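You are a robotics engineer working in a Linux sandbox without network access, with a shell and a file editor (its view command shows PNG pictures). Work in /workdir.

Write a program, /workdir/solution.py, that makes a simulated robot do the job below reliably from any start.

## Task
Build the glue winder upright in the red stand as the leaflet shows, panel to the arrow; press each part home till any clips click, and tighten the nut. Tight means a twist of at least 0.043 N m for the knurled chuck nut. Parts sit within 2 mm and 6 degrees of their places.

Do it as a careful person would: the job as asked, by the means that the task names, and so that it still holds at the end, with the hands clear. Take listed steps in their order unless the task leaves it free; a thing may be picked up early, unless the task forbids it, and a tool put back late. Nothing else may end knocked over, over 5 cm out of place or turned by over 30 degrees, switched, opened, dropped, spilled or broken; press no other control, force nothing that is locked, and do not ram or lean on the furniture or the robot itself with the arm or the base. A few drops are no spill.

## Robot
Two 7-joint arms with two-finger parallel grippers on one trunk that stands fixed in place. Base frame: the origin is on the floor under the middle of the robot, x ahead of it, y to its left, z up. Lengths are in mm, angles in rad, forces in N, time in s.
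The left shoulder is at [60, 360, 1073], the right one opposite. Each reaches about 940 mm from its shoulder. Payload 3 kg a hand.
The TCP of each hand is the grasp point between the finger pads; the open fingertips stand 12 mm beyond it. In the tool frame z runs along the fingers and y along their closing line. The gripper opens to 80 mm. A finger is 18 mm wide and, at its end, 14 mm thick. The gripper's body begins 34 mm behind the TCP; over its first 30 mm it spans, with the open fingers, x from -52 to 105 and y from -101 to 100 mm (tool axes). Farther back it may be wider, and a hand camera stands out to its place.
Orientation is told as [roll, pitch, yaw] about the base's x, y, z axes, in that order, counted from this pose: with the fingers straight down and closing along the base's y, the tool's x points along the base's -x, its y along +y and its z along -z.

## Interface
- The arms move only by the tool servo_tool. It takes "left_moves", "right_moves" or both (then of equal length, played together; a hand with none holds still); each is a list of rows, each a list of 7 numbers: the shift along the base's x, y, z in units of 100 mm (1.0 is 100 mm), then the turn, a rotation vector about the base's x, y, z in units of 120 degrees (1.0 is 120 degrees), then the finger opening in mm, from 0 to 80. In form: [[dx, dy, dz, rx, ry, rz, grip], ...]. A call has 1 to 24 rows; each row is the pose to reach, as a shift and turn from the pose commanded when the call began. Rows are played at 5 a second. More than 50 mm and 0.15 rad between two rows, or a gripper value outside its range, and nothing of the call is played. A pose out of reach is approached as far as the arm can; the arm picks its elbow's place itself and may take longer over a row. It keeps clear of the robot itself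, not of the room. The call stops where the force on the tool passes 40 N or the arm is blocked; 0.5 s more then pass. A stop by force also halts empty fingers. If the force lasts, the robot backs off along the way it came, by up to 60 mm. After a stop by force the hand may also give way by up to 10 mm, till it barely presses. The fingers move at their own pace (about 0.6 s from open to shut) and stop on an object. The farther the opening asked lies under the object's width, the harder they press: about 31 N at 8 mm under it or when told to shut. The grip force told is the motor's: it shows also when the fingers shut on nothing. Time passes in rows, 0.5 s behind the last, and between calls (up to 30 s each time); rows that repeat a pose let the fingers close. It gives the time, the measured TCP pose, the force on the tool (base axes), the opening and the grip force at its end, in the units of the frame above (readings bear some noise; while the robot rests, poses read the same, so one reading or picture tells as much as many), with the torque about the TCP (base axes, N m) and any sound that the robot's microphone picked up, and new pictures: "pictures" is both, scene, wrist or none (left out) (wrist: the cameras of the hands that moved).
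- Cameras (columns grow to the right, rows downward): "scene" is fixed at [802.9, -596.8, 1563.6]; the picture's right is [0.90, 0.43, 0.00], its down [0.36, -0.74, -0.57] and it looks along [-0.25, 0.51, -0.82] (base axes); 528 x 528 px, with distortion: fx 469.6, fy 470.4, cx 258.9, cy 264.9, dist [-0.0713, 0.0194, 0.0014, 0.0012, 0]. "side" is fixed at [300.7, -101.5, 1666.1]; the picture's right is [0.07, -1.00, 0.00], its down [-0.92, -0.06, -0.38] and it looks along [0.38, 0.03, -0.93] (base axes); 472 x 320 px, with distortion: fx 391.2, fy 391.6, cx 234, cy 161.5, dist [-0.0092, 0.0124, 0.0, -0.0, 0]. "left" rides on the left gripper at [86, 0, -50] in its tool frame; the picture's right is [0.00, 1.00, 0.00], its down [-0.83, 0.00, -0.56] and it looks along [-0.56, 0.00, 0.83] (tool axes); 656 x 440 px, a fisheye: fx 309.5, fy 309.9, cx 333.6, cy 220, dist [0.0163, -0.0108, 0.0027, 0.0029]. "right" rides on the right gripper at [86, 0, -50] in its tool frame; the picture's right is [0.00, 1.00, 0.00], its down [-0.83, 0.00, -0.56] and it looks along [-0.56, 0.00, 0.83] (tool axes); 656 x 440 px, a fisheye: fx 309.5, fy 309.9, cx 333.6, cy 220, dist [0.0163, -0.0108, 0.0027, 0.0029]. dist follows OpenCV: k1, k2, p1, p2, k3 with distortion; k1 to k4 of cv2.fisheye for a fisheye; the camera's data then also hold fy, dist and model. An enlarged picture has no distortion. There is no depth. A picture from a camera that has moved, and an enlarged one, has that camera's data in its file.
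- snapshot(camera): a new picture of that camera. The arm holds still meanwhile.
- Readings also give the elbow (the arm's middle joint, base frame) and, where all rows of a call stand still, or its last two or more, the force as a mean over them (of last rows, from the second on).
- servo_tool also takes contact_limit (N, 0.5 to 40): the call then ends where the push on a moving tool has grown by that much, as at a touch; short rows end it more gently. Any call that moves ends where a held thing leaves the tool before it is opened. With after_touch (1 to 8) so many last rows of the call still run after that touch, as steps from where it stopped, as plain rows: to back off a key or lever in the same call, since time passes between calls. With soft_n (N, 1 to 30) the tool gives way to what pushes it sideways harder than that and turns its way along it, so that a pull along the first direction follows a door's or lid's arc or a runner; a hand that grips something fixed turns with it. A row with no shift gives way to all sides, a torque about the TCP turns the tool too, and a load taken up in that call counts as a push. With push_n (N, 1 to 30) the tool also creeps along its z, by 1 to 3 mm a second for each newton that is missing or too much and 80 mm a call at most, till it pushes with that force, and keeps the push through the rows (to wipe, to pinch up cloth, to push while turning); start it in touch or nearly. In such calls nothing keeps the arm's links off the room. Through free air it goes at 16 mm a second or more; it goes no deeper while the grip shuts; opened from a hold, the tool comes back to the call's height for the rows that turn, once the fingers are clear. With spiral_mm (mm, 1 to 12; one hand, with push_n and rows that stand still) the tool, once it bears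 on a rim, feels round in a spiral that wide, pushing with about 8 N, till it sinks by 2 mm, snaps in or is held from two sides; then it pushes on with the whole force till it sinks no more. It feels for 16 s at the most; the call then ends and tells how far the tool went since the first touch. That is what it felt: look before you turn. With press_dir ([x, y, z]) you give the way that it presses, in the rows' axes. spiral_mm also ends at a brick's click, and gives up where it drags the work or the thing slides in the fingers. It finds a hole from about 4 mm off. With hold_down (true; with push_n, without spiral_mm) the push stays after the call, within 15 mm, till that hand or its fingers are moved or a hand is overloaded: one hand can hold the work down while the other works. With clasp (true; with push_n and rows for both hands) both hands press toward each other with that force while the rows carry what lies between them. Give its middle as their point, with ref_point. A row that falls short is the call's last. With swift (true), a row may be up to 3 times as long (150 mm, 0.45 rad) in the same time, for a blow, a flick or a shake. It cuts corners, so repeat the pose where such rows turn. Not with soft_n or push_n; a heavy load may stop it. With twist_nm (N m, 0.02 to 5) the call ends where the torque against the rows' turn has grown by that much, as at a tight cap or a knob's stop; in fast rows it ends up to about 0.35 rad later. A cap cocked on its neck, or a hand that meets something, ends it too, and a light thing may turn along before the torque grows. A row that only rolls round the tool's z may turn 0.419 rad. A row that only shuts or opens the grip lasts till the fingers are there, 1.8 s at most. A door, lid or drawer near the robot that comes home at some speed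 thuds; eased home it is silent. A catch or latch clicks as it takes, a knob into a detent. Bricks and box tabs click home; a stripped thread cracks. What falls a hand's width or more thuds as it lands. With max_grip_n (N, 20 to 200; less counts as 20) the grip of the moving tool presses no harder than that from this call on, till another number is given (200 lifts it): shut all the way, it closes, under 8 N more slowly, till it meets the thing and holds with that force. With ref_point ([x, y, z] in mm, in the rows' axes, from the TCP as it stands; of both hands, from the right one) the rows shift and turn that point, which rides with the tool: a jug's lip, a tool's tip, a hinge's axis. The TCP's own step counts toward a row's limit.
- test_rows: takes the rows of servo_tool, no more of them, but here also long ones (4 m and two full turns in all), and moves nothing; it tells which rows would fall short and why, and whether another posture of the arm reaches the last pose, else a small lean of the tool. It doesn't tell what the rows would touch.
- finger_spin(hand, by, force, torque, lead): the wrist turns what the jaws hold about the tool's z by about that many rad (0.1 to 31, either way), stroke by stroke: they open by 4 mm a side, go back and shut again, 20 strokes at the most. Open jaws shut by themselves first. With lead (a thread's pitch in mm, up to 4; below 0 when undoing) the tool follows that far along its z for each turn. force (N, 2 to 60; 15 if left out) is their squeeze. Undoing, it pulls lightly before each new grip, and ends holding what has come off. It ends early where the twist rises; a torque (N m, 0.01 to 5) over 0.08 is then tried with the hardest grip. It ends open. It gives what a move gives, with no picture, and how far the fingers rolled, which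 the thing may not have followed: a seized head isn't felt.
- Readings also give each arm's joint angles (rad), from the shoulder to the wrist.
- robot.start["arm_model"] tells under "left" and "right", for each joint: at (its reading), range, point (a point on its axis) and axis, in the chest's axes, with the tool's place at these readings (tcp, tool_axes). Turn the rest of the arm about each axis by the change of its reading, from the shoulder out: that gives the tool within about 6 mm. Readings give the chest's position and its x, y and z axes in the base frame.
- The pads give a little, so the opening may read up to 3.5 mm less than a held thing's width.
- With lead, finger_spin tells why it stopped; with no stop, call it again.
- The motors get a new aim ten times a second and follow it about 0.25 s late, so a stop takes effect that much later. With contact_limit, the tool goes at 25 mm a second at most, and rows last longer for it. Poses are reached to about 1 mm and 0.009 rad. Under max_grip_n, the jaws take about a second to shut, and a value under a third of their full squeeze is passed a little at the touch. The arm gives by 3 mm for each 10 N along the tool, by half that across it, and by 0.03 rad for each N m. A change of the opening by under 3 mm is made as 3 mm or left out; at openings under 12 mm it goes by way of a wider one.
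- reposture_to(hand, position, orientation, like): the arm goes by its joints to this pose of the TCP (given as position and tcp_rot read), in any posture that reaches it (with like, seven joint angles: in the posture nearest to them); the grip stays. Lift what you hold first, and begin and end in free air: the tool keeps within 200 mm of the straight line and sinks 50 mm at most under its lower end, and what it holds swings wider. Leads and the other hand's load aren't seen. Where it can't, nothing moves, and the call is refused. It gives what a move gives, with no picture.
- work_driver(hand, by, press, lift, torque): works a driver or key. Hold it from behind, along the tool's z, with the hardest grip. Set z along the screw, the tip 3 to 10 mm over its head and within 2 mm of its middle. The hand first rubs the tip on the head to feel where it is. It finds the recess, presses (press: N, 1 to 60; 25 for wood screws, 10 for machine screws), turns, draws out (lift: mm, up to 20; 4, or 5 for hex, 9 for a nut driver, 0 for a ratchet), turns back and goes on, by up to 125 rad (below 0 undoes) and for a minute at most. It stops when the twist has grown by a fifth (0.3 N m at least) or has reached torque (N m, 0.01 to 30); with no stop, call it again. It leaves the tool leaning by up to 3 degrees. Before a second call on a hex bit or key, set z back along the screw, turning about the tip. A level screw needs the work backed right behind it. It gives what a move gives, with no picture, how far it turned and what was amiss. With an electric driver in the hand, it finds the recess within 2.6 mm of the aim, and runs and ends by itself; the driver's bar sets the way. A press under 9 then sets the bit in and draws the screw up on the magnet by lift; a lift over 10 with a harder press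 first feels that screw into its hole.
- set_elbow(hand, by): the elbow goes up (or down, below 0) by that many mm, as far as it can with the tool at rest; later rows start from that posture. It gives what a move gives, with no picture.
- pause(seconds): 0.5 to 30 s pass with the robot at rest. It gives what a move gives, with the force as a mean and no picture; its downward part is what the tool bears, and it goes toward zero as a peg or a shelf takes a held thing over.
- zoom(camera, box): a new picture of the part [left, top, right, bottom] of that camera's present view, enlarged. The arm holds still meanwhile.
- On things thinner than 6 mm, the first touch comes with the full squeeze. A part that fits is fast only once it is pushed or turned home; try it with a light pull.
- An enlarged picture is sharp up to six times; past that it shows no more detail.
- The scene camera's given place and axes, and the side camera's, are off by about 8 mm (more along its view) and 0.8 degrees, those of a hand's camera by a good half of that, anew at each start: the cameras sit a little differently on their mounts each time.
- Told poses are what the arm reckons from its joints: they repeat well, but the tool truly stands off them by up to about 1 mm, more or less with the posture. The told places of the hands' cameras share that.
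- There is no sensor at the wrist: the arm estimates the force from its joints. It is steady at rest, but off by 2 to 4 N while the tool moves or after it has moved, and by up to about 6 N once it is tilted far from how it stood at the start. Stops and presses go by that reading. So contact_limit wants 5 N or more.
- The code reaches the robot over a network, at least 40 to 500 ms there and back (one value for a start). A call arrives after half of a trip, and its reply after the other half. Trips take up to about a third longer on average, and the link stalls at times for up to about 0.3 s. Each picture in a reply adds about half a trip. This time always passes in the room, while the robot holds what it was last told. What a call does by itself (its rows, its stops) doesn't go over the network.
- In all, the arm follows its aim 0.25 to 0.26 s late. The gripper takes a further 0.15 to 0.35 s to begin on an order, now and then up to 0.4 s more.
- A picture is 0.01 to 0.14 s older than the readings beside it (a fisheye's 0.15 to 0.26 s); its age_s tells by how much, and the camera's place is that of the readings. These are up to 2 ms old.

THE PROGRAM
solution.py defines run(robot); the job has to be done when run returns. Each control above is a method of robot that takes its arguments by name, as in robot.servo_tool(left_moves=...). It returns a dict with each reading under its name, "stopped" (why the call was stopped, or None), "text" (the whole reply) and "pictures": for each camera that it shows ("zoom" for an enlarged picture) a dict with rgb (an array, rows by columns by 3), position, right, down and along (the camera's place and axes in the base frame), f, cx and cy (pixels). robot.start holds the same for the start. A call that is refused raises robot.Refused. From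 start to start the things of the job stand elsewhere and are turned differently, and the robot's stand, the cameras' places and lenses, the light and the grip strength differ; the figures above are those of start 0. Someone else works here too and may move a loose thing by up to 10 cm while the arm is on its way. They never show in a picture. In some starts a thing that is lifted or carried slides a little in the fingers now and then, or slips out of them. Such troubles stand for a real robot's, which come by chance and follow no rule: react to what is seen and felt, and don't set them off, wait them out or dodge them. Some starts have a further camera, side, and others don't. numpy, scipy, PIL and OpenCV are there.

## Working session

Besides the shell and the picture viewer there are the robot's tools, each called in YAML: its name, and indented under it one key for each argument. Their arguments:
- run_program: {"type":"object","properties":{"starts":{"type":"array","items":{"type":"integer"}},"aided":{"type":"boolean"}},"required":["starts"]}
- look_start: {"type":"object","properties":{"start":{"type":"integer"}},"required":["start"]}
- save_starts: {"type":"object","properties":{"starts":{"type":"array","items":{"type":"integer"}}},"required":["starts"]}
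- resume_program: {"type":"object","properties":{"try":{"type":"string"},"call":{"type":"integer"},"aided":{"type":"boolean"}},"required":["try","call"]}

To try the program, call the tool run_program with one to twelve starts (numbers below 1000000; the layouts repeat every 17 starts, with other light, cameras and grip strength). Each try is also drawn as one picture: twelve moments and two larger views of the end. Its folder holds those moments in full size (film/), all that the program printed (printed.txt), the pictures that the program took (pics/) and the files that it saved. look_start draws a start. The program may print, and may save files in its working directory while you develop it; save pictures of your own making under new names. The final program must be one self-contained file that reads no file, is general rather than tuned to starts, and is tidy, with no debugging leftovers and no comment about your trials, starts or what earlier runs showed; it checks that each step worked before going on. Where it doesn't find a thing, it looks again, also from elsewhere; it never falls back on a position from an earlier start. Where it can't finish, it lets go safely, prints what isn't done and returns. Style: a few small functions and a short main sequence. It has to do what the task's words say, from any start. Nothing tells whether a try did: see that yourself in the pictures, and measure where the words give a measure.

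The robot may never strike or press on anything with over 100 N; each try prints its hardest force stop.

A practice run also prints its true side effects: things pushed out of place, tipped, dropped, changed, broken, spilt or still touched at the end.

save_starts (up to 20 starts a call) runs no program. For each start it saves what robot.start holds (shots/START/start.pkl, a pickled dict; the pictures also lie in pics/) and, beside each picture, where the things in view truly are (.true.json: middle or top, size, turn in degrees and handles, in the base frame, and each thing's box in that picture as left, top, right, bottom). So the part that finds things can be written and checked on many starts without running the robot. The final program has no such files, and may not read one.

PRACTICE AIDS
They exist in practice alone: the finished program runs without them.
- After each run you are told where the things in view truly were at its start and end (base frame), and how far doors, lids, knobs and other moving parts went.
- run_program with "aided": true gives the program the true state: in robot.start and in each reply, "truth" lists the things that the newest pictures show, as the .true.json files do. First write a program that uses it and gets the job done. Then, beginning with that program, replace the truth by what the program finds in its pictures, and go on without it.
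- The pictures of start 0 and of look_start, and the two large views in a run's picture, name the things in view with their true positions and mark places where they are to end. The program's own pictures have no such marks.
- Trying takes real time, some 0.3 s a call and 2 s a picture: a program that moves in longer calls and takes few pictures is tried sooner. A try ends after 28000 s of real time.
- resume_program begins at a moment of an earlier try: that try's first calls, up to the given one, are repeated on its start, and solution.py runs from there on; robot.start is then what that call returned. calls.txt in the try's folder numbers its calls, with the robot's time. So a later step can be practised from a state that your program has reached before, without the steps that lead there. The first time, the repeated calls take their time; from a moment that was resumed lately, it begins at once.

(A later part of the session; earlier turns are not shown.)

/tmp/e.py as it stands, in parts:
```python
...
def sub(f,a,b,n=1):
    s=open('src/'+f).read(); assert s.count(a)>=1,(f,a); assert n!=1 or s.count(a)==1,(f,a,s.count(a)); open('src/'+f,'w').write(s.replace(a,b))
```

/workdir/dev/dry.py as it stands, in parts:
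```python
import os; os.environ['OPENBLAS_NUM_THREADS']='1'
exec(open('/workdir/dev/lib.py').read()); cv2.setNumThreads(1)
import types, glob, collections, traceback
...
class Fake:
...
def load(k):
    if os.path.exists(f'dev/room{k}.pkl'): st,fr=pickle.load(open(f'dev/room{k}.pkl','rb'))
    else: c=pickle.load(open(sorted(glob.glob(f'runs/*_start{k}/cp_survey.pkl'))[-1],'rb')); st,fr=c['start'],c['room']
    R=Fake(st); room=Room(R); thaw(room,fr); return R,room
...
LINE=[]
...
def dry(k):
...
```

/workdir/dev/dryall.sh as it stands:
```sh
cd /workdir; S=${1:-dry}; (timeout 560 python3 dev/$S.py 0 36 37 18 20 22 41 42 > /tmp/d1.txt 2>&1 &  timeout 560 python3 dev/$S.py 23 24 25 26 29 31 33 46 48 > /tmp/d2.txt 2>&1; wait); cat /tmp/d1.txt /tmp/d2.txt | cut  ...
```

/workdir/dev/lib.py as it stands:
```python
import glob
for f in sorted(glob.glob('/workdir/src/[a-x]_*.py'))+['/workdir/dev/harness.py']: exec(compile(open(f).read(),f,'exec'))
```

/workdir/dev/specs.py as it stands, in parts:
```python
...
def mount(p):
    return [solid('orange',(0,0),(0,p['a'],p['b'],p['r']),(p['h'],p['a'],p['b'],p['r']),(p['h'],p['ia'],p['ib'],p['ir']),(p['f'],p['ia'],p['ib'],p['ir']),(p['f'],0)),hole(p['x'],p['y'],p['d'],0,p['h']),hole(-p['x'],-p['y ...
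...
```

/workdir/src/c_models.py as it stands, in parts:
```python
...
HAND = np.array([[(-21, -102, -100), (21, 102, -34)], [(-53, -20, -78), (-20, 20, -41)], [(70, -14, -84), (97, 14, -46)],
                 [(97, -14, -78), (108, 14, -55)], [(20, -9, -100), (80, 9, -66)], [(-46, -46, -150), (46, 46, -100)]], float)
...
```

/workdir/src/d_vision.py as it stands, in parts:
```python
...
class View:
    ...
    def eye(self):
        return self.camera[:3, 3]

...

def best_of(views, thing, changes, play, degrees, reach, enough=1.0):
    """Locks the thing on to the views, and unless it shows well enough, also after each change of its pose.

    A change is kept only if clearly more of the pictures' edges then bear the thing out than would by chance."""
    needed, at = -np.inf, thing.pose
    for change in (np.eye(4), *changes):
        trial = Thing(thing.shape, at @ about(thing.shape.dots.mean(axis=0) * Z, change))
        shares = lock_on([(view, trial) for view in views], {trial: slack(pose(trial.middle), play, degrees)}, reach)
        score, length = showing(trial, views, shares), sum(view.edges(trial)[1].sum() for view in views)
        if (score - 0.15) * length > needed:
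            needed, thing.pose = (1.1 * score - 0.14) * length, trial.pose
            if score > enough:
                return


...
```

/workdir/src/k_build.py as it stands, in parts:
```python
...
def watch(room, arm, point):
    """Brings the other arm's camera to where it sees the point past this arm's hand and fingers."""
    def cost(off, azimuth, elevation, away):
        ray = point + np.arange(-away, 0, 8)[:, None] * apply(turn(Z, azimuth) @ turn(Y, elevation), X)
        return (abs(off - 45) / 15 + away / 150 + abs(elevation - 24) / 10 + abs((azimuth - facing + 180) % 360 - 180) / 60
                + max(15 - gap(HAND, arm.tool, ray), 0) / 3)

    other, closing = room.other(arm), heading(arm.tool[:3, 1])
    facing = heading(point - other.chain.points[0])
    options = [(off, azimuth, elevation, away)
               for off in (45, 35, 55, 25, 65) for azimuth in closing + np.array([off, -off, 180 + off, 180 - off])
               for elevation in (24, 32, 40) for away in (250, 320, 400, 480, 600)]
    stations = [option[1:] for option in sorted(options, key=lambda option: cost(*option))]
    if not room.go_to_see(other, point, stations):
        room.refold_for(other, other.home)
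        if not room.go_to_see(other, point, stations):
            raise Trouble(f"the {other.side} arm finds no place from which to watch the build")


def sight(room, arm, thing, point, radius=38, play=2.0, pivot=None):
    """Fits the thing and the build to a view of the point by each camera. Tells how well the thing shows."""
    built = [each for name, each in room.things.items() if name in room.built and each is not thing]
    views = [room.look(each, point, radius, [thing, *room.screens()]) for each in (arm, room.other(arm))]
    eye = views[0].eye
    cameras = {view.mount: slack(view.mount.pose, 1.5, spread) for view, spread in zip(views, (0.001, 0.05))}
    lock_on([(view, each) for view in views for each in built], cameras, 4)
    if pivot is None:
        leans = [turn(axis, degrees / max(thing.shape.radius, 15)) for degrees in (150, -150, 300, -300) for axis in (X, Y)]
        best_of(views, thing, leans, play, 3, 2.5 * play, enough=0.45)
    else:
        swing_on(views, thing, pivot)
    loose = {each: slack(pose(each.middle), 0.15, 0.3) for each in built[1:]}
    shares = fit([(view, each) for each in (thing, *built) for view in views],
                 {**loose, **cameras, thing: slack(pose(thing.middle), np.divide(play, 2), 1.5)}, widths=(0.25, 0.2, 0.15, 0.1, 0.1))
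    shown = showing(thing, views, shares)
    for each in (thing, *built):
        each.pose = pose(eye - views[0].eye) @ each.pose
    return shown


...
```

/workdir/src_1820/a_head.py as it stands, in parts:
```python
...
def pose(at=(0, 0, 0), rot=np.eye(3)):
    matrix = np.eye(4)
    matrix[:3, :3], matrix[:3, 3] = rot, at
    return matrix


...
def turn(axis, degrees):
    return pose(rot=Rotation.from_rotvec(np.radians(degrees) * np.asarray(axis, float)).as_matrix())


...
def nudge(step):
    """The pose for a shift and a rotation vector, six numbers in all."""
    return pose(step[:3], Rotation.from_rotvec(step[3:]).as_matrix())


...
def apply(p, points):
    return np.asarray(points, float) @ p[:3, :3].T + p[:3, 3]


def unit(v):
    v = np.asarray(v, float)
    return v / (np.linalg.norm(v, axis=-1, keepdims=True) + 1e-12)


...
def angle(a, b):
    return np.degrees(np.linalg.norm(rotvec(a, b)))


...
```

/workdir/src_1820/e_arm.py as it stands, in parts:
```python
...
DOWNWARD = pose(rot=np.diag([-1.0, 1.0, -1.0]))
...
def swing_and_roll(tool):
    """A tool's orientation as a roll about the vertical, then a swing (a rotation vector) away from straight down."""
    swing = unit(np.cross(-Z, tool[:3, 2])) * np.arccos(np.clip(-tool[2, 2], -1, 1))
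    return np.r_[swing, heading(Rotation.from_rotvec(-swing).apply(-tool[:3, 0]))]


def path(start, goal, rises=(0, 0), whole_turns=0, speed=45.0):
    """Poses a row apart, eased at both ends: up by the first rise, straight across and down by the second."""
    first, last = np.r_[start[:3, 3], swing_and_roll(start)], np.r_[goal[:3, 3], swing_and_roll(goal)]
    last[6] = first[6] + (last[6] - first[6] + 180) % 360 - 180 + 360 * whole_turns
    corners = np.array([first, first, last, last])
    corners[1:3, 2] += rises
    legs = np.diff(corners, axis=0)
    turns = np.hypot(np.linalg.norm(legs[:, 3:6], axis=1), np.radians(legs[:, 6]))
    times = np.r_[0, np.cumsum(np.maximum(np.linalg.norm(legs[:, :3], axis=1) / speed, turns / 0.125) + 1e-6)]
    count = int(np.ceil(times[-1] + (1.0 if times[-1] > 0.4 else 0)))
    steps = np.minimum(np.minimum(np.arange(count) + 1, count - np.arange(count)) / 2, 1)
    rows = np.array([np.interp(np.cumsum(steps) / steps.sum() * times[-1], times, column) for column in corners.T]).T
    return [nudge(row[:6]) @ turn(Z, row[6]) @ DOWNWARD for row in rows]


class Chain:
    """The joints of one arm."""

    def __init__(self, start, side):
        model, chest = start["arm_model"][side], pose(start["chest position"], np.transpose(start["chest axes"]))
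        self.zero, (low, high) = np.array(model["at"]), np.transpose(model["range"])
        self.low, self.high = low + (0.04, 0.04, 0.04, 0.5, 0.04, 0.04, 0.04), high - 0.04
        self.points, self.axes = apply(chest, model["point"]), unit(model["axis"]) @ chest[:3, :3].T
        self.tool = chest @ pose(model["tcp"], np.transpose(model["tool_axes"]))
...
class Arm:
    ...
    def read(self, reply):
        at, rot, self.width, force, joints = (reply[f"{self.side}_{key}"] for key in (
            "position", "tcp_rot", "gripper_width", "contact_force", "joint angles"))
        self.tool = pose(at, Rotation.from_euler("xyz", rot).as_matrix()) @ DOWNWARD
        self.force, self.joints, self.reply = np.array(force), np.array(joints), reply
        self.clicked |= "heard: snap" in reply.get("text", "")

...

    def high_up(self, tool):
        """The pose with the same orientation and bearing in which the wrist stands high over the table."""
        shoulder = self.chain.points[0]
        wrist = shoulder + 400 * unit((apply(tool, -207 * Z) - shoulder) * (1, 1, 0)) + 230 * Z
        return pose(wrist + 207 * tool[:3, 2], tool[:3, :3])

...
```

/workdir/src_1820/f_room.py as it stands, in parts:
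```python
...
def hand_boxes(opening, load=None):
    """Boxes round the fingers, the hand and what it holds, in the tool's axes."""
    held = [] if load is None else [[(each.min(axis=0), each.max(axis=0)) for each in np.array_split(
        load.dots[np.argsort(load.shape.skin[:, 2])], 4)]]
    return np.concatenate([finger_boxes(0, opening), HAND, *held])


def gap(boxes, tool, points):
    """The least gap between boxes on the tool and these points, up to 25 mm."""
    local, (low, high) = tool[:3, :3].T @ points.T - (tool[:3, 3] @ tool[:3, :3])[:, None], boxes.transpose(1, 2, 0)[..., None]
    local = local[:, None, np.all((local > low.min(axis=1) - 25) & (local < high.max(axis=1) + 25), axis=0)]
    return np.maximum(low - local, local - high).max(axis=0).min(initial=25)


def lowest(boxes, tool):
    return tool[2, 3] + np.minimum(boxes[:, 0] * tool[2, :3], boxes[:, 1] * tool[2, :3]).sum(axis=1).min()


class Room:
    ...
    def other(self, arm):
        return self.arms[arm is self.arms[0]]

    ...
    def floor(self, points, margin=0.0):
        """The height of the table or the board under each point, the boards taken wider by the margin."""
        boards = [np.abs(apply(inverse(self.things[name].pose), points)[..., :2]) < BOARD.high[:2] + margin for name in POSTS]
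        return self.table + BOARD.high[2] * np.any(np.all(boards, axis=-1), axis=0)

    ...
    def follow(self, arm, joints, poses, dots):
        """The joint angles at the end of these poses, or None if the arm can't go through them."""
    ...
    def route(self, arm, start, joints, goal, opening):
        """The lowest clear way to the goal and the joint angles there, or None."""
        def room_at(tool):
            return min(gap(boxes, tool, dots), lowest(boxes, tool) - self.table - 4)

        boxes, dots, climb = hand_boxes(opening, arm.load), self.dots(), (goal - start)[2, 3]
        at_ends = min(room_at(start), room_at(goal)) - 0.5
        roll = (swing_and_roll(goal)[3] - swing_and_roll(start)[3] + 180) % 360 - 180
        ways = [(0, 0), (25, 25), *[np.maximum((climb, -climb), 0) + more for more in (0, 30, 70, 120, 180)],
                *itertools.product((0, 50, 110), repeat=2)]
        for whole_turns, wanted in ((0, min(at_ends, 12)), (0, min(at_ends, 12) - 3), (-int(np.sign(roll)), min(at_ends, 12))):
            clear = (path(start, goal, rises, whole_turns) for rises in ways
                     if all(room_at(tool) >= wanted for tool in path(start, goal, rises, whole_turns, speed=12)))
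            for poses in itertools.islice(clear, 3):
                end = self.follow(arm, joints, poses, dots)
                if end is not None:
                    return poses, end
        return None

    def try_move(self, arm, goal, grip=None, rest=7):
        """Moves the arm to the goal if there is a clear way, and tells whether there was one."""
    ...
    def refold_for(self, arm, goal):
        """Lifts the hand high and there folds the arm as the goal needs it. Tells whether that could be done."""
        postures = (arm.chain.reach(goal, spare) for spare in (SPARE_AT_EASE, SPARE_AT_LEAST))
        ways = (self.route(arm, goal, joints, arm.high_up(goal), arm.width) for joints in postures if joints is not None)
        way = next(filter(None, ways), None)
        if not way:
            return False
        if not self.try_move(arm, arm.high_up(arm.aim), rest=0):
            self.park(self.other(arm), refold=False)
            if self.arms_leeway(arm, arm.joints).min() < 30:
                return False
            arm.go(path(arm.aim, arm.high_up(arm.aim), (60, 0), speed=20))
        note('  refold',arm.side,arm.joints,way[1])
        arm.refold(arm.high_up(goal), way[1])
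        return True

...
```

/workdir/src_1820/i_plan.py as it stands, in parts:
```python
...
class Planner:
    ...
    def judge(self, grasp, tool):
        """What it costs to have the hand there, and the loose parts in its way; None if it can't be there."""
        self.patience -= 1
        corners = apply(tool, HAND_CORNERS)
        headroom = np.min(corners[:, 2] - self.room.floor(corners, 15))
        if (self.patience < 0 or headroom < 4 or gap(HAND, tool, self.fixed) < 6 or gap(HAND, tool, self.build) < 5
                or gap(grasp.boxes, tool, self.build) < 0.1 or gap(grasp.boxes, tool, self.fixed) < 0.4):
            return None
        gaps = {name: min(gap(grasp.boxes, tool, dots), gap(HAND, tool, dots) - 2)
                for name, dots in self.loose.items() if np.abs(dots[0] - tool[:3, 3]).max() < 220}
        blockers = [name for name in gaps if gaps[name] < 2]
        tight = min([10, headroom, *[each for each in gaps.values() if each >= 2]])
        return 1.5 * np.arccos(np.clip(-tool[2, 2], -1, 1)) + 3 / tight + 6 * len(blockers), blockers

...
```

View /tmp/a.jpg

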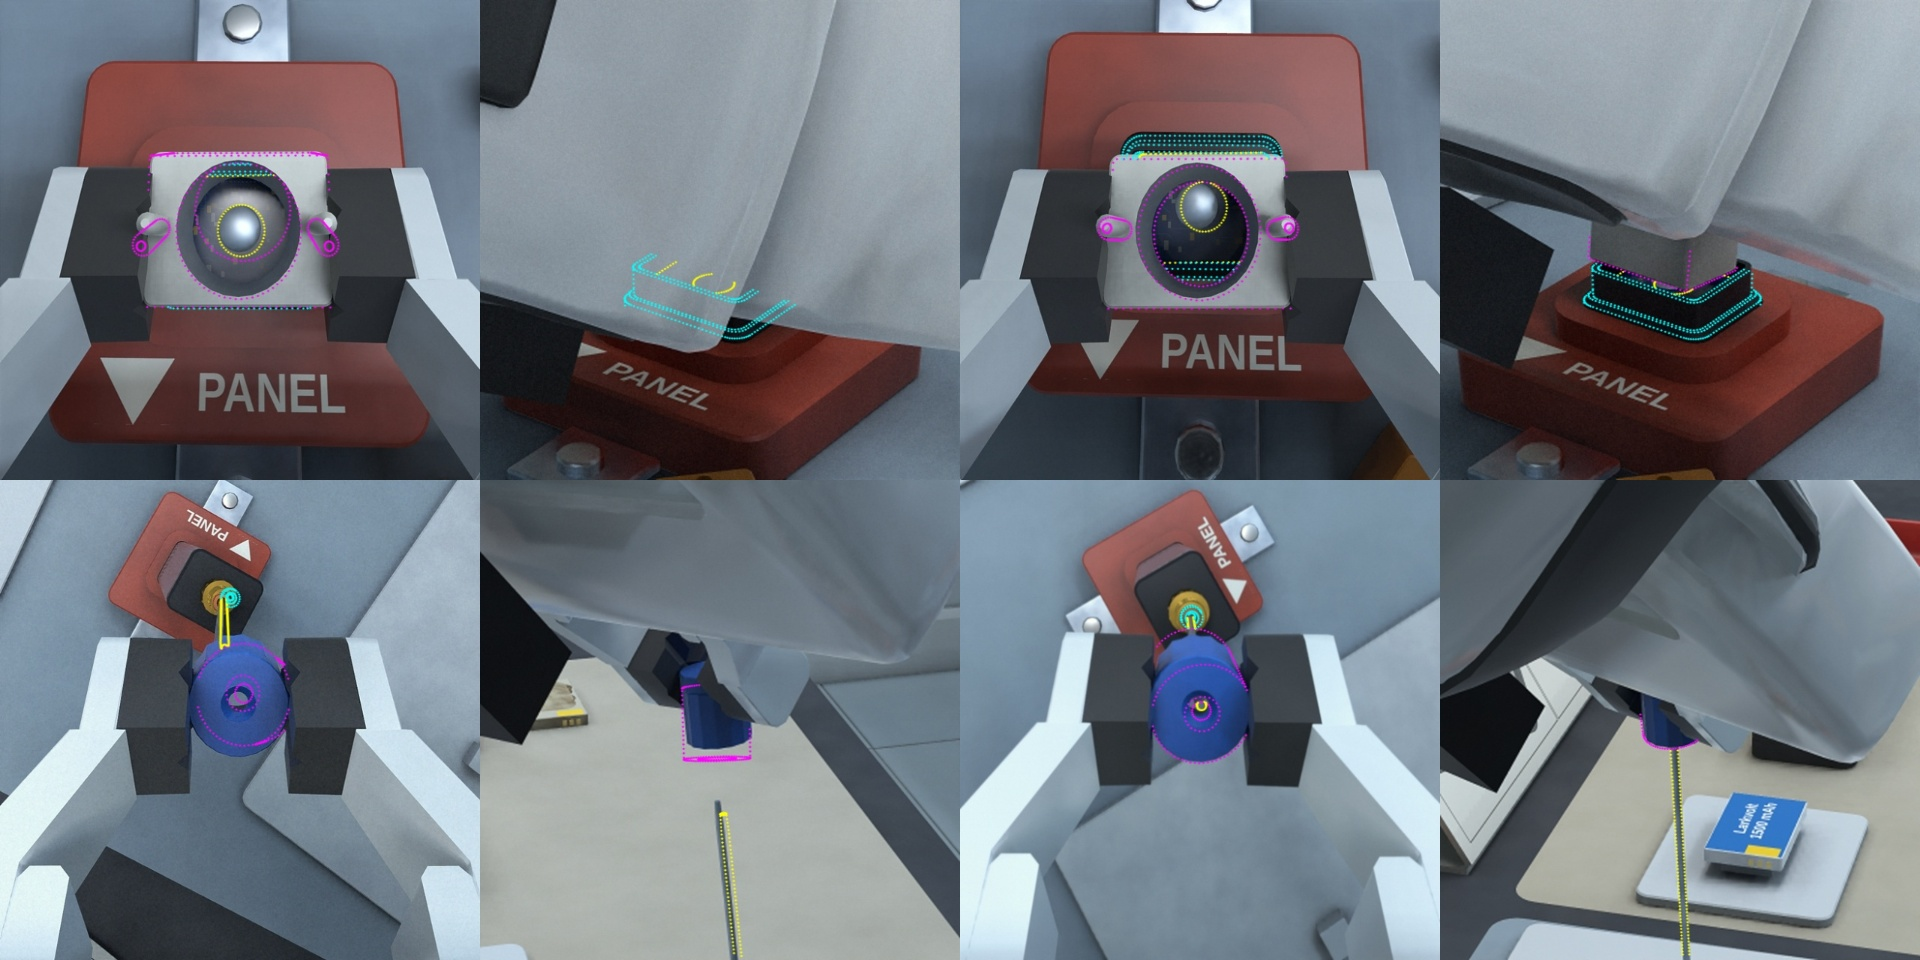

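```bash
cd /workdir; cp -r src src_1920; python3 - <<'E'
exec(open('/tmp/e.py').read())
# eased legs
s=open('src/e_arm.py').read(); a=s.index('    """Poses a row apart, eased'); b=s.index('class Chain:')
s=s[:a]+'''    """Poses a row apart: up by the first rise, straight across and down by the second, each leg eased at its ends."""
    first, last = np.r_[start[:3, 3], swing_and_roll(start)], np.r_[goal[:3, 3], swing_and_roll(goal)]
    last[6] = first[6] + (last[6] - first[6] + 180) % 360 - 180 + 360 * whole_turns
    corners, rows = np.array([first, first, last, last]), []
    corners[1:3, 2] += rises
    for corner, leg in zip(corners, np.diff(corners, axis=0)):
        time = max(np.linalg.norm(leg[:3]) / speed, np.hypot(np.linalg.norm(leg[3:6]), np.radians(leg[6])) / 0.125)
        count = int(np.ceil(time + (time > 0.4)))
        steps = np.minimum(np.minimum(np.arange(count) + 1, count - np.arange(count)) / 2, 1)
        rows += [corner + share * leg for share in np.cumsum(steps) / steps.sum()]
    return [nudge(row[:6]) @ turn(Z, row[6]) @ DOWNWARD for row in rows or [last]]


'''+s[b:]
open('src/e_arm.py','w').write(s)
sub('e_arm.py','''    def high_up(self, tool):
        """The pose with the same orientation and bearing in which the wrist stands high over the table."""
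        shoulder = self.chain.points[0]
        wrist = shoulder + 400 * unit(''','''    def high_up(self, tool, out=620):
        """The pose with the same orientation and bearing in which the wrist stands high, that far out from the shoulder."""
        shoulder = self.chain.points[0]
        wrist = shoulder + out * unit(''')
sub('f_room.py','''        if not self.try_move(arm, arm.high_up(arm.aim), rest=0):''','''        if not any(self.try_move(arm, arm.high_up(arm.aim, out), rest=0) for out in (620, 400)):''')
sub('f_room.py','''arm.high_up(arm.aim), (60, 0)''','''arm.high_up(arm.aim, 400), (60, 0)''')
s=open('src/f_room.py').read(); a=s.index('        """The lowest clear way to the goal'); b=s.index('                end = self.follow(')
s=s[:a]+'''        """The lowest clear way to the goal and the joint angles there, or None. If it can, it keeps wide of everything."""
        def room_at(tool):
            return min(gap(boxes, tool, dots), lowest(boxes, tool) - self.table - 4)

        def is_clear(tool, margin):
            wide = [room + 0.2 * (np.linalg.norm((tool - end)[:2, 3]) + angle(tool, end)) for end, room in ends]
            return room_at(tool) >= (min(24, *wide) if margin is None else margin)

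        boxes, dots, climb = hand_boxes(opening, arm.load), self.dots(), (goal - start)[2, 3]
        ends = [(end, room_at(end) - 0.5) for end in (start, goal)]
        narrow = min(12, *[room for _, room in ends])
        roll = (swing_and_roll(goal)[3] - swing_and_roll(start)[3] + 180) % 360 - 180
        ways = [(0, 0), (25, 25), *[np.maximum((climb, -climb), 0) + more for more in (0, 30, 70, 120, 180)],
                *itertools.product((0, 50, 110), repeat=2)]
        for whole_turns, margin in ((0, None), (0, narrow), (0, narrow - 3), (-int(np.sign(roll)), narrow)):
            clear = (path(start, goal, rises, whole_turns) for rises in ways
                     if all(is_clear(tool, margin) for tool in path(start, goal, rises, whole_turns, speed=12)))
            for poses in itertools.islice(clear, 3):
'''+s[b:]
open('src/f_room.py','w').write(s)
sub('i_plan.py','''        headroom = np.min(corners[:, 2] - self.room.floor(corners, 15))
        if (self.patience < 0 or headroom < 4 or gap(HAND, tool, self.fixed) < 6 or gap(HAND, tool, self.build) < 5
''','''        headroom = np.min(corners[:, 2] - self.room.floor(corners, 15))
        if (self.patience < 0 or headroom < 4 or gap(HAND, tool, self.fixed) < 6 or (off := gap(HAND, tool, self.build)) < 5
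''')
sub('i_plan.py','tight = min([10, headroom, *[','tight = min([10, headroom, off / 2.5, *[')
sub('d_vision.py','''def best_of(views, thing, changes, play, degrees, reach, enough=1.0):
    """Locks the thing on to the views, and unless it shows well enough, also after each change of its pose.

    A change is kept only if clearly more of the pictures' edges then bear the thing out than would by chance."""
    needed, at = -np.inf, thing.pose
    for change in (np.eye(4), *changes):
''','''def best_of(views, thing, changes, play, degrees, reach, enough=1.0, in_each=0.0):
    """Locks the thing on to the views, and unless it shows well enough, also after each change of its pose.

    A change is kept only if clearly more edges then bear the thing out, and that share of them in each view."""
    needed, at = -np.inf, thing.pose
    for changed, change in enumerate((np.eye(4), *changes)):
''')
sub('d_vision.py','if (score - 0.15) * length > needed:','if (score - 0.15) * length > needed and (not changed or np.nan_to_num(shares).min() >= in_each):')
sub('k_build.py','enough=0.45)','enough=0.45, in_each=0.42)')
sub('k_build.py','''        ray = point + np.arange(-away, 0, 8)[:, None] * apply(turn(Z, azimuth) @ turn(Y, elevation), X)
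        return (abs(off - 45) / 15 + away / 150 + abs(elevation - 24) / 10 + abs((azimuth - facing + 180) % 360 - 180) / 60
                + max(15 - gap(HAND, arm.tool, ray), 0) / 3)
''','''        along = apply(turn(Z, azimuth) @ turn(Y, elevation), X)
        ray = apply(arm.tool, 5 * Z) + np.arange(-away, 0, 8)[:, None] * along
        return (abs(off - 45) / 15 + away / 150 + abs(elevation - 24) / 10 + abs((azimuth - facing + 180) % 360 - 180) / 60
                + max(12 - gap(HAND, arm.tool, ray), 0) / 2 + 8 * max(along @ arm.tool[:3, 2] - 0.5, 0))
''')
sub('k_build.py','for off in (45, 35, 55, 25, 65) for','for off in (45, 35, 55, 25, 65, 10) for')
sub('k_build.py','for elevation in (24, 32, 40) for','for elevation in (24, 32, 40, 15) for')
E
cat > dev/dryw.py <<'E'
import sys; ARGS=sys.argv[1:]; sys.argv=sys.argv[:1]
exec(open('/workdir/dev/dry.py').read())
_w=watch
def watch(room,arm,point):
    _w(room,arm,point); o=room.other(arm); eye=apply(o.tool,o.mount[:3,3]); al=unit(point-eye); away=np.linalg.norm(point-eye)
    g=gap(HAND,arm.tool,apply(arm.tool,5*Z)+np.arange(-away,0,8)[:,None]*al); d=al@arm.tool[:3,2]
    off=np.degrees(np.arccos(abs(unit(al*(1,1,0))@arm.tool[:3,1]))); el=-np.degrees(np.arcsin(al[2]))
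    if g<8 or d>.6 or off<20 or el<20 or away>450: LINE.append('[%s g%.0f d%.2f o%.0f e%.0f a%.0f]'%(arm.grasp.part.name[:4] if arm.load else '-',g,d,off,el,away))
for k in ARGS: dry(k)
E
sed -i 's/cut -c1-260/cut -c1-520/' dev/dryall.sh; bash dev/dryall.sh dryw
```

```text
0 L0 houg:r270/-90L0S-15>lay cele:l90/60 [cell g-10 d0.81 o55 e15 a400] cell:l270/60 mott:l0/-15L16S0 houg:r270/-60>up chuy:r90/-90>lay chuy:r90/-60 nutt:r0/40 arcr120 | calls 379 sim 855 short 253 refold_for rep 1 cpu 18
36 L2 cele:l90/60 geax:r180/15 houg:r270/-90L16S0>lay houg:l270/-60 chuy:r90/-50 colt:r60/-30 nutt:r60/40 [nut g8 d0.63 o55 e15 a480] [nut g19 d0.21 o10 e24 a320] arcr120 | calls 366 sim 840 short 0 rep 0 cpu 20
37 L3 houg:l270/-50>up cele:l270/-45 [cell g25 d0.07 o10 e15 a320] chuy:r90/-60 nutt:r210/40 arcr120 | calls 348 sim 781 short 0 rep 0 cpu 14
18 L1 colt:r150/0>up chuy:r270/90>lay cele:l270/-45 [cell g21 d0.18 o10 e24 a400] houg:r90/90>lay houg:l90/60 chuy:l90/-45 [chuc g25 d-0.30 o45 e15 a250] nutt:r150/40 [- g21 d0.18 o10 e24 a400] arcr120 [- g25 d0.06 o10 e15 a320] | calls 370 sim 832 short 0 rep 0 cpu 19
20 L3 houg:l90/60>up cele:l270/-45 [cell g25 d0.06 o10 e15 a320] chuy:r90/-60 nutt:r210/45 [nut g25 d0.09 o10 e15 a400] arcr120 | calls 355 sim 814 short 291 refold_for rep 2 cpu 18
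22 L5 cele:l270/-45 [cell g5 d0.30 o10 e15 a320] houg:l270/-60 chuy:l90/-60 nutt:l60/15>up nutt:l30/40 arcl120 | calls 346 sim 771 short 0 rep 1 cpu 19
41 L7 cele:r90/60L-8S0>up houg:l90/105>lay houg:l270/-40 chuy:lendL0S15>lay chuy:r90/-50 [chuc g24 d0.14 o10 e24 a320] colt:r330/-15 [coll g15 d0.42 o45 e15 a400] nutt:r0/40 [nut g9 d0.63 o55 e15 a480] [nut g2 d0.64 o45 e15 a320] arcr120 | calls 380 sim 865 short 264 refold_for rep 1 cpu 21
42 L8 cele:l270/-105L16S0>lay nutt:r30/0>up cele:l270/-45 [cell g21 d0.18 o10 e24 a400] geax:r180/30 beag:r330/-15 [bear g15 d0.42 o45 e15 a320] houg:r270/-90>lay houg:l90/60 chuy:r90/-50 nutt:r270/40 arcr120 | calls 379 sim 847 short 0 rep 1 cpu 21
23 L6 cele:l270/-90>lay cele:l90/60 [cell g10 d0.39 o10 e32 a400] houg:l90/60 chuy:r90/-60 rodd:l30/-15 [rod g15 d0.43 o45 e15 a320] nutt:l90/40 arcl120 | calls 343 sim 771 short 72 stroke rep 0 cpu 14
24 L7 cell:r180/0>up cele:r90/60L-16S0>up houg:r90/105>lay houg:r90/60>up chuy:lend>lay chuy:r90/-50 colt:r330/-15 [coll g15 d0.43 o45 e15 a400] nutt:r180/45 [nut g17 d0.27 o12 e24 a320] [nut g21 d0.18 o10 e24 a320] arcr120 | calls 393 sim 896 short 264 refold_for rep 1 cpu 24
25 L8 cele:r90/135>lay cele:l90/60 [cell g-5 d0.79 o45 e40 a480] geax:r0/30 houg:r270/-90>lay houg:r270/-50 chuy:r90/-50 nutt:r210/45 [nut g14 d0.22 o12 e15 a320] arcr120 | calls 370 sim 847 short 0 rep 1 cpu 18
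26 L9 cele:l90/60 [cell g10 d0.39 o10 e32 a480] houg:l270/-105>lay houg:l270/-45 chuy:r270/60 [chuc g4 d0.60 o25 e40 a600] nutt:l60/40 arcl120 | calls 348 sim 779 short 0 rep 0 cpu 16
29 L12 cele:l270/-50 beag:r150/15 houg:r270/-60L-16S0>up (14s) chuy:rendL-16S0>lay chuy:l90/-50 colt:l300/-15 [coll g15 d0.43 o45 e15 a400] nutt:l300/45 arcl120 | calls 357 sim 808 short 144 refold_for rep 1 cpu 29
31 L14 chuy:r270/90>lay motr:r180/0>up cele:l270/-45 [cell g5 d0.30 o10 e15 a320] motr:r90/45 geax:r180/30 [gear g7 d0.57 o45 e15 a320] houg:r270/-90>lay houg:r270/-60 chuy:l90/-50 nutt:r90/45 arcr120 | calls 388 sim 879 short 0 rep 1 cpu 18
33 L16 cele:r90/90>lay cele:r90/60 houg:r90/90>lay houg:r270/-60 chuy:r90/-90>lay chuy:r90/-50 nutt:r330/40 arcr120 | calls 382 sim 870 short 0 rep 0 cpu 18
46 L12 cele:l270/-50 houg:r270/-60L-16S0>up (13s) colt:l0/-15 [coll g15 d0.42 o45 e15 a400] nutt:l210/45 [nut g3 d0.75 o65 e15 a400] [nut g-4 d0.57 o35 e15 a480] arcl120 | calls 329 sim 734 short 144 refold_for rep 1 cpu 26
 !! chuck body: missing 
48 L14 motr:r180/0>up cele:l270/-45 [cell g5 d0.30 o10 e15 a320] cell:r270/15 [cell g15 d0.43 o45 e15 a320] geax:r0/30 houg:r270/-60 nutt:r300/40 arcr120 | calls 357 sim 817 short 0 rep 0 cpu 16
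 !! chuck body: missing 
```

```bash
cd /workdir; cat > /tmp/t.py <<'E'
import sys; ARGS=sys.argv[1:]; sys.argv=sys.argv[:1]
exec(open('/workdir/dev/dry.py').read())
_s=Fake.servo_tool
def sv(s,**kw):
    n=s.short; o=_s(s,**kw)
    if s.short>n: print('SHORT',s.short-n,[f.name for f in traceback.extract_stack()[-9:-2]],LINE[-1:],np.round(s.o['left_joint angles'],2),np.round(s.o['right_joint angles'],2),[k for k in kw if 'moves' in k])
    return o
Fake.servo_tool=sv
for k in ARGS: dry(k)
E
timeout 300 python3 /tmp/t.py 0 20 29 2>&1 | cut -c1-330 | head -50
```

```text
SHORT 10 ['dry', 'tighten', 'run_down', 'stroke', 'stroke', 'swing', 'go'] ['arcr120'] [-0.11  0.21 -0.25  1.74  0.06  1.2  -0.38] [-0.5   1.21  1.25  1.54  2.34 -0.45 -0.48] ['right_moves']
SHORT 3 ['<module>', 'dry', 'tighten', 'run_down', 'stroke', 'stroke', 'go'] ['arcr120'] [-0.11  0.21 -0.25  1.74  0.06  1.2  -0.38] [-0.5   1.21  1.25  1.54  2.34 -0.45 -0.48] ['right_moves']
SHORT 8 ['dry', 'tighten', 'run_down', 'stroke', 'stroke', 'swing', 'go'] ['arcr120'] [-0.11  0.21 -0.25  1.74  0.06  1.2  -0.38] [ 1.2   0.76 -0.71  1.77  2.84  0.02  0.92] ['right_moves']
SHORT 10 ['dry', 'tighten', 'run_down', 'stroke', 'stroke', 'swing', 'go'] ['arcr120'] [-0.11  0.21 -0.25  1.74  0.06  1.2  -0.38] [-0.47  1.17  1.17  1.5   2.54 -0.42 -0.64] ['right_moves']
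SHORT 3 ['<module>', 'dry', 'tighten', 'run_down', 'stroke', 'stroke', 'go'] ['arcr120'] [-0.11  0.21 -0.25  1.74  0.06  1.2  -0.38] [-0.47  1.17  1.17  1.5   2.54 -0.42 -0.64] ['right_moves']
SHORT 8 ['dry', 'tighten', 'run_down', 'stroke', 'stroke', 'swing', 'go'] ['arcr120'] [-0.11  0.21 -0.25  1.74  0.06  1.2  -0.38] [ 1.2   0.76 -0.71  1.77  2.84  0.02  0.92] ['right_moves']
SHORT 10 ['dry', 'tighten', 'run_down', 'stroke', 'stroke', 'swing', 'go'] ['arcr120'] [-0.11  0.21 -0.25  1.74  0.06  1.2  -0.38] [-0.47  1.17  1.17  1.5   2.54 -0.42 -0.64] ['right_moves']
SHORT 3 ['<module>', 'dry', 'tighten', 'run_down', 'stroke', 'stroke', 'go'] ['arcr120'] [-0.11  0.21 -0.25  1.74  0.06  1.2  -0.38] [-0.47  1.17  1.17  1.5   2.54 -0.42 -0.64] ['right_moves']
SHORT 8 ['dry', 'tighten', 'run_down', 'stroke', 'stroke', 'swing', 'go'] ['arcr120'] [-0.11  0.21 -0.25  1.74  0.06  1.2  -0.38] [ 1.2   0.76 -0.71  1.77  2.84  0.02  0.92] ['right_moves']
SHORT 10 ['dry', 'tighten', 'run_down', 'stroke', 'stroke', 'swing', 'go'] ['arcr120'] [-0.11  0.21 -0.25  1.74  0.06  1.2  -0.38] [-0.47  1.17  1.17  1.5   2.54 -0.42 -0.64] ['right_moves']
SHORT 3 ['<module>', 'dry', 'tighten', 'run_down', 'stroke', 'stroke', 'go'] ['arcr120'] [-0.11  0.21 -0.25  1.74  0.06  1.2  -0.38] [-0.47  1.17  1.17  1.5   2.54 -0.42 -0.64] ['right_moves']
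SHORT 8 ['dry', 'tighten', 'run_down', 'stroke', 'stroke', 'swing', 'go'] ['arcr120'] [-0.11  0.21 -0.25  1.74  0.06  1.2  -0.38] [ 1.2   0.76 -0.71  1.77  2.84  0.02  0.92] ['right_moves']
SHORT 10 ['dry', 'tighten', 'run_down', 'stroke', 'stroke', 'swing', 'go'] ['arcr120'] [-0.11  0.21 -0.25  1.74  0.06  1.2  -0.38] [-0.47  1.17  1.17  1.5   2.54 -0.42 -0.64] ['right_moves']
SHORT 3 ['<module>', 'dry', 'tighten', 'run_down', 'stroke', 'stroke', 'go'] ['arcr120'] [-0.11  0.21 -0.25  1.74  0.06  1.2  -0.38] [-0.47  1.17  1.17  1.5   2.54 -0.42 -0.64] ['right_moves']
SHORT 8 ['dry', 'tighten', 'run_down', 'stroke', 'stroke', 'swing', 'go'] ['arcr120'] [-0.11  0.21 -0.25  1.74  0.06  1.2  -0.38] [ 1.2   0.76 -0.71  1.77  2.84  0.02  0.92] ['right_moves']
SHORT 10 ['dry', 'tighten', 'run_down', 'stroke', 'stroke', 'swing', 'go'] ['arcr120'] [-0.11  0.21 -0.25  1.74  0.06  1.2  -0.38] [-0.47  1.17  1.17  1.5   2.53 -0.42 -0.64] ['right_moves']
SHORT 3 ['<module>', 'dry', 'tighten', 'run_down', 'stroke', 'stroke', 'go'] ['arcr120'] [-0.11  0.21 -0.25  1.74  0.06  1.2  -0.38] [-0.47  1.17  1.17  1.5   2.53 -0.42 -0.64] ['right_moves']
SHORT 8 ['dry', 'tighten', 'run_down', 'stroke', 'stroke', 'swing', 'go'] ['arcr120'] [-0.11  0.21 -0.25  1.74  0.06  1.2  -0.38] [ 1.2   0.76 -0.71  1.77  2.84  0.02  0.92] ['right_moves']
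SHORT 10 ['dry', 'tighten', 'run_down', 'stroke', 'stroke', 'swing', 'go'] ['arcr120'] [-0.11  0.21 -0.25  1.74  0.06  1.2  -0.38] [-0.47  1.17  1.17  1.5   2.53 -0.42 -0.64] ['right_moves']
SHORT 3 ['<module>', 'dry', 'tighten', 'run_down', 'stroke', 'stroke', 'go'] ['arcr120'] [-0.11  0.21 -0.25  1.74  0.06  1.2  -0.38] [-0.47  1.17  1.17  1.5   2.53 -0.42 -0.64] ['right_moves']
SHORT 8 ['dry', 'tighten', 'run_down', 'stroke', 'stroke', 'swing', 'go'] ['arcr120'] [-0.11  0.21 -0.25  1.74  0.06  1.2  -0.38] [ 1.2   0.76 -0.71  1.77  2.84  0.02  0.92] ['right_moves']
SHORT 10 ['dry', 'tighten', 'run_down', 'stroke', 'stroke', 'swing', 'go'] ['arcr120'] [-0.11  0.21 -0.25  1.74  0.06  1.2  -0.38] [-0.47  1.17  1.17  1.5   2.53 -0.42 -0.64] ['right_moves']
SHORT 3 ['<module>', 'dry', 'tighten', 'run_down', 'stroke', 'stroke', 'go'] ['arcr120'] [-0.11  0.21 -0.25  1.74  0.06  1.2  -0.38] [-0.47  1.17  1.17  1.5   2.53 -0.42 -0.64] ['right_moves']
SHORT 3 ['dry', 'tighten', 'run_down', 'stroke', 'stroke', 'swing', 'go'] ['arcr120'] [-0.11  0.21 -0.25  1.74  0.06  1.2  -0.38] [-0.47  1.17  1.17  1.5   2.53 -0.42 -0.64] ['right_moves']
SHORT 3 ['dry', 'tighten', 'run_down', 'stroke', 'stroke', 'swing', 'go'] ['arcr120'] [-0.11  0.21 -0.25  1.74  0.06  1.2  -0.38] [-0.47  1.17  1.17  1.5   2.53 -0.42 -0.64] ['right_moves']
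SHORT 3 ['dry', 'tighten', 'run_down', 'stroke', 'stroke', 'swing', 'go'] ['arcr120'] [-0.11  0.21 -0.25  1.74  0.06  1.2  -0.38] [-0.47  1.17  1.17  1.5   2.53 -0.42 -0.64] ['right_moves']
SHORT 3 ['dry', 'tighten', 'run_down', 'stroke', 'stroke', 'swing', 'go'] ['arcr120'] [-0.11  0.21 -0.25  1.74  0.06  1.2  -0.38] [-0.47  1.17  1.17  1.5   2.53 -0.42 -0.64] ['right_moves']
SHORT 10 ['dry', 'tighten', 'run_down', 'stroke', 'stroke', 'swing', 'go'] ['arcr120'] [-0.11  0.21 -0.25  1.74  0.06  1.2  -0.38] [-0.47  1.17  1.17  1.5   2.53 -0.42 -0.64] ['right_moves']
SHORT 3 ['<module>', 'dry', 'tighten', 'run_down', 'stroke', 'stroke', 'go'] ['arcr120'] [-0.11  0.21 -0.25  1.74  0.06  1.2  -0.38] [-0.47  1.17  1.17  1.5   2.53 -0.42 -0.64] ['right_moves']
SHORT 3 ['dry', 'tighten', 'run_down', 'stroke', 'stroke', 'swing', 'go'] ['arcr120'] [-0.11  0.21 -0.25  1.74  0.06  1.2  -0.38] [-0.47  1.17  1.17  1.5   2.53 -0.42 -0.64] ['right_moves']
SHORT 3 ['dry', 'tighten', 'run_down', 'stroke', 'stroke', 'swing', 'go'] ['arcr120'] [-0.11  0.21 -0.25  1.74  0.06  1.2  -0.38] [-0.47  1.17  1.17  1.5   2.53 -0.42 -0.64] ['right_moves']
SHORT 3 ['dry', 'tighten', 'run_down', 'stroke', 'stroke', 'swing', 'go'] ['arcr120'] [-0.11  0.21 -0.25  1.74  0.06  1.2  -0.38] [-0.47  1.17  1.17  1.5   2.53 -0.42 -0.64] ['right_moves']
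SHORT 3 ['dry', 'tighten', 'run_down', 'stroke', 'stroke', 'swing', 'go'] ['arcr120'] [-0.11  0.21 -0.25  1.74  0.06  1.2  -0.38] [-0.47  1.17  1.17  1.5   2.53 -0.42 -0.64] ['right_moves']
SHORT 10 ['dry', 'tighten', 'run_down', 'stroke', 'stroke', 'swing', 'go'] ['arcr120'] [-0.11  0.21 -0.25  1.74  0.06  1.2  -0.38] [-0.47  1.17  1.17  1.5   2.53 -0.42 -0.64] ['right_moves']
SHORT 3 ['<module>', 'dry', 'tighten', 'run_down', 'stroke', 'stroke', 'go'] ['arcr120'] [-0.11  0.21 -0.25  1.74  0.06  1.2  -0.38] [-0.47  1.17  1.17  1.5   2.53 -0.42 -0.64] ['right_moves']
SHORT 3 ['dry', 'tighten', 'run_down', 'stroke', 'stroke', 'swing', 'go'] ['arcr120'] [-0.11  0.21 -0.25  1.74  0.06  1.2  -0.38] [-0.47  1.17  1.17  1.5   2.53 -0.42 -0.64] ['right_moves']
SHORT 3 ['dry', 'tighten', 'run_down', 'stroke', 'stroke', 'swing', 'go'] ['arcr120'] [-0.11  0.21 -0.25  1.74  0.06  1.2  -0.38] [-0.47  1.17  1.17  1.5   2.53 -0.42 -0.64] ['right_moves']
SHORT 3 ['dry', 'tighten', 'run_down', 'stroke', 'stroke', 'swing', 'go'] ['arcr120'] [-0.11  0.21 -0.25  1.74  0.06  1.2  -0.38] [-0.47  1.17  1.17  1.5   2.53 -0.42 -0.64] ['right_moves']
SHORT 3 ['dry', 'tighten', 'run_down', 'stroke', 'stroke', 'swing', 'go'] ['arcr120'] [-0.11  0.21 -0.25  1.74  0.06  1.2  -0.38] [-0.47  1.17  1.17  1.5   2.53 -0.42 -0.64] ['right_moves']
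SHORT 4 ['<module>', 'dry', 'tighten', 'swing', 'go'] ['arcr120'] [-0.11  0.21 -0.25  1.74  0.06  1.2  -0.38] [-0.47  1.24  1.21  1.43  2.53 -0.51 -0.74] ['right_moves']
SHORT 7 ['<module>', 'dry', 'tighten', 'go'] ['arcr120'] [-0.11  0.21 -0.25  1.74  0.06  1.2  -0.38] [-0.47  1.24  1.21  1.43  2.53 -0.51 -0.74] ['right_moves']
SHORT 20 ['<module>', 'dry', 'stand_rod', 'move', 'refold_for', 'go'] ['arcr120'] [-0.14  0.21 -0.22  1.74  0.05  1.2  -0.38] [-0.47  1.24  1.21  1.43  2.53 -0.51 -0.74] ['right_moves']
0 L0 houg:r270/-90L0S-15>lay cele:l90/60 cell:l270/60 mott:l0/-15L16S0 houg:r270/-60>up chuy:r90/-90>lay chuy:r90/-60 nutt:r0/40 arcr120 | calls 379 sim 855 short 253 go rep 1 cpu 21
SHORT 1 ['dry', 'build_in', 'fetch', 'take', 'grip', 'grip', 'home_in'] ['rodd:r90/0'] [-0.2   0.2  -0.17  1.74  0.04  1.2  -0.37] [ 0.59  1.52 -0.47  0.67  1.37  0.43  2.05] ['right_moves']
SHORT 11 ['dry', 'tighten', 'run_down', 'stroke', 'stroke', 'swing', 'go'] ['arcr120'] [-0.16  0.2  -0.21  1.74  0.05  1.2  -0.38] [-0.38  1.26  1.24  1.48  2.58 -0.56 -0.87] ['right_moves']
SHORT 3 ['<module>', 'dry', 'tighten', 'run_down', 'stroke', 'stroke', 'go'] ['arcr120'] [-0.16  0.2  -0.21  1.74  0.05  1.2  -0.38] [-0.38  1.26  1.24  1.48  2.58 -0.56 -0.87] ['right_moves']
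SHORT 9 ['dry', 'tighten', 'run_down', 'stroke', 'stroke', 'swing', 'go'] ['arcr120'] [-0.16  0.2  -0.21  1.74  0.05  1.2  -0.38] [ 0.8   0.49 -0.17  1.93  2.81  0.16  0.39] ['right_moves']
SHORT 11 ['dry', 'tighten', 'run_down', 'stroke', 'stroke', 'swing', 'go'] ['arcr120'] [-0.16  0.2  -0.21  1.74  0.05  1.2  -0.38] [-0.38  1.26  1.24  1.48  2.57 -0.56 -0.87] ['right_moves']
SHORT 3 ['<module>', 'dry', 'tighten', 'run_down', 'stroke', 'stroke', 'go'] ['arcr120'] [-0.16  0.2  -0.21  1.74  0.05  1.2  -0.38] [-0.38  1.26  1.24  1.48  2.57 -0.56 -0.87] ['right_moves']
SHORT 9 ['dry', 'tighten', 'run_down', 'stroke', 'stroke', 'swing', 'go'] ['arcr120'] [-0.16  0.2  -0.21  1.74  0.05  1.2  -0.38] [ 0.8   0.49 -0.17  1.93  2.81  0.16  0.39] ['right_moves']
```

```bash
cd /workdir; mkdir -p /tmp/old; sed 's#/workdir/src/#/workdir/src_1920/#' dev/lib.py > /tmp/old/lib.py; sed 's#/workdir/dev/lib.py#/tmp/old/lib.py#' dev/dry.py > /tmp/old/dry.py; (timeout 300 python3 /tmp/old/dry.py 0 20 29 > /tmp/d1.txt 2>&1 & timeout 300 python3 /tmp/old/dry.py 41 24 46 > /tmp/d2.txt 2>&1; wait); cat /tmp/d1.txt /tmp/d2.txt | cut -c1-250; python3 - <<'E'
import pickle,numpy as np
st=pickle.load(open('/workdir/shots/0/start.pkl','rb')); print(np.array(st['arm_model']['right']['range']).T, np.array(st['arm_model']['left']['range']).T)
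E
grep -h "spanner" runs/03[5-9]_*/log.txt runs/040*/log.txt; grep -h "out of reach\|end of its reach" runs/03[5-9]_*/log.txt runs/040*/log.txt | cut -c1-220 | head -20
```

```text
0 L0 houg:r270/-90L-16S0>lay cele:l90/60 cell:l270/60 mott:l0/-15L16S0 houg:r270/-60>up chuy:r90/-90>lay chuy:r90/-50 nutt:r0/40 arcr120 | calls 368 sim 784 short 0  rep 0 cpu 18
20 L3 houg:l90/60>up cele:l270/-45 chuy:r90/-60 nutt:r210/40 arcr120 | calls 338 sim 732 short 0  rep 1 cpu 12
29 L12 cele:l270/-50 beag:r150/15 houg:r270/-60L-16S0>up (14s) chuy:rendL-16S0>lay chuy:l90/-50 colt:l270/-15 nutt:l300/40 arcl112 | calls 339 sim 739 short 0  rep 0 cpu 27
41 L7 cele:r90/60L-8S0>up houg:l90/105>lay houg:l270/-40 chuy:lendL0S15>lay chuy:r90/-50 colt:r330/-15 nutt:r0/40 arcr120 | calls 368 sim 792 short 0  rep 1 cpu 18
24 L7 cell:r180/0>up cele:r90/60L-16S0>up houg:r90/105>lay houg:l90/60>up chuy:lend>lay chuy:r90/-50 colt:r330/-15 nutt:r180/40 arcr120 | calls 383 sim 830 short 136 refold_for rep 1 cpu 23
46 L12 cele:l270/-50 houg:r270/-60L-16S0>up (13s) colt:l0/-15 nutt:l210/40 arcl112 | calls 313 sim 667 short 0  rep 0 cpu 23
      !! chuck body: missing 
[[-2.86234 -1.72788 -2.86234  0.10472 -2.86234 -0.57596 -3.64774]
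 [ 2.86234  1.72788  2.86234  3.03687  2.86234  3.12414  2.07694]] [[-2.86234 -1.72788 -2.86234  0.10472 -2.86234 -0.57596 -3.64774]
 [ 2.86234  1.72788  2.86234  3.03687  2.86234  3.12414  2.07694]]
  spanner right 30/40 60.0 120 0.0
  spanner left 0/40 60.0 120 0.0
  spanner left 30/40 116.0 120 0.0
  spanner left 240/40 14.5 120 0.0
  spanner right 0/40 60.0 120 0.0
  spanner right 330/40 4.0 120 0.0
  spanner right 30/40 60.0 120 0.0
  spanner right 0/40 60.0 120 0.0
  spanner right 330/40 4.0 120 0.0
  spanner left 240/40 21.0 91 0.0
   # 674 servo_tool right hand out of reach, approached as far as the arm can: row 11 (row 11: the arm would meet the other arm; short by 15.0 mm and 0.017 rad)
   # 675 servo_tool right hand out of reach, approached as far as the arm can: row 1 (row 1: the arm would meet the other arm; short by 14.0 mm and 0.017 rad)
   # 676 servo_tool right hand out of reach, approached as far as the arm can: row 1 (row 1: the arm would meet the other arm; short by 14.0 mm and 0.017 rad)
   # 148 servo_tool left hand out of reach, approached as far as the arm can: row 11 (row 11: the arm would meet the other arm; short by 16.0 mm and 0.0 rad)
<run_path>.Trouble: the left arm was at the end of its reach
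   # 196 servo_tool left hand out of reach, approached as far as the arm can: row 3 (row 3: the arm would meet the other arm; short by 18.0 mm and 0.0 rad)
<run_path>.Trouble: the left arm was at the end of its reach
   # 205 servo_tool left hand out of reach, approached as far as the arm can: row 1 (row 1: the arm would meet the other arm; short by 9.0 mm and 0.0 rad)
<run_path>.Trouble: the left arm was at the end of its reach
   # 214 servo_tool left hand out of reach, approached as far as the arm can: row 1 (row 1: the arm would meet the other arm; short by 9.0 mm and 0.0 rad)
<run_path>.Trouble: the left arm was at the end of its reach
   # 223 servo_tool left hand out of reach, approached as far as the arm can: row 1 (row 1: the arm would meet the other arm; short by 9.0 mm and 0.0 rad)
<run_path>.Trouble: the left arm was at the end of its reach
   # 508 servo_tool left hand out of reach, approached as far as the arm can: row 11 (row 11: the arm would meet the other arm; short by 9.0 mm and 0.017 rad)
   # 509 servo_tool left hand out of reach, approached as far as the arm can: row 1 (row 1: the arm would meet the other arm; short by 9.0 mm and 0.017 rad)
   # 510 servo_tool left hand out of reach, approached as far as the arm can: row 1 (row 1: the arm would meet the other arm; short by 9.0 mm and 0.017 rad)
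   # 511 servo_tool left hand out of reach, approached as far as the arm can: row 1 (row 1: the arm would meet the other arm; short by 16.0 mm and 0.035 rad)
   # 512 servo_tool left hand out of reach, approached as far as the arm can: row 1 (row 1: the arm would meet the other arm; short by 16.0 mm and 0.035 rad)
   # 513 servo_tool left hand out of reach, approached as far as the arm can: row 1 (row 1: the arm would meet the other arm; short by 16.0 mm and 0.035 rad)
   # 651 servo_tool right hand out of reach, approached as far as the arm can: row 11 (row 11: the arm would meet the other arm; short by 6.0 mm and 0.0 rad)
```

```bash
cd /workdir; sed -n '600,602p' runs/040_start61/calls.txt | cut -c1-400; ls runs/040_start61 | grep -v "^d[0-9]\|^cp_"; python3 - <<'E'
import pickle,glob,numpy as np
exec(open('/workdir/dev/lib.py').read())
for f in sorted(glob.glob('runs/0[34]*/cp_tighten.pkl'))[-3:]:
    c=pickle.load(open(f,'rb')); print(f,c.keys(),c['room'].keys())
E
```

```text
600 1129.1 s servo_tool
601 1131.0 s servo_tool
602 1135.0 s servo_tool
calls.txt
film
film.png
log.txt
pics
printed.txt
solution.py
tiles.pkl
runs/040_start61/cp_tighten.pkl dict_keys(['calls', 'room', 'start']) dict_keys(['tints', 'things', 'built', 'table', 'misses', 'aims', 'grasps', 'arms'])
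runs/040_start62/cp_tighten.pkl dict_keys(['calls', 'room', 'start']) dict_keys(['tints', 'things', 'built', 'table', 'misses', 'aims', 'grasps', 'arms'])
runs/040_start63/cp_tighten.pkl dict_keys(['calls', 'room', 'start']) dict_keys(['tints', 'things', 'built', 'table', 'misses', 'aims', 'grasps', 'arms'])
```

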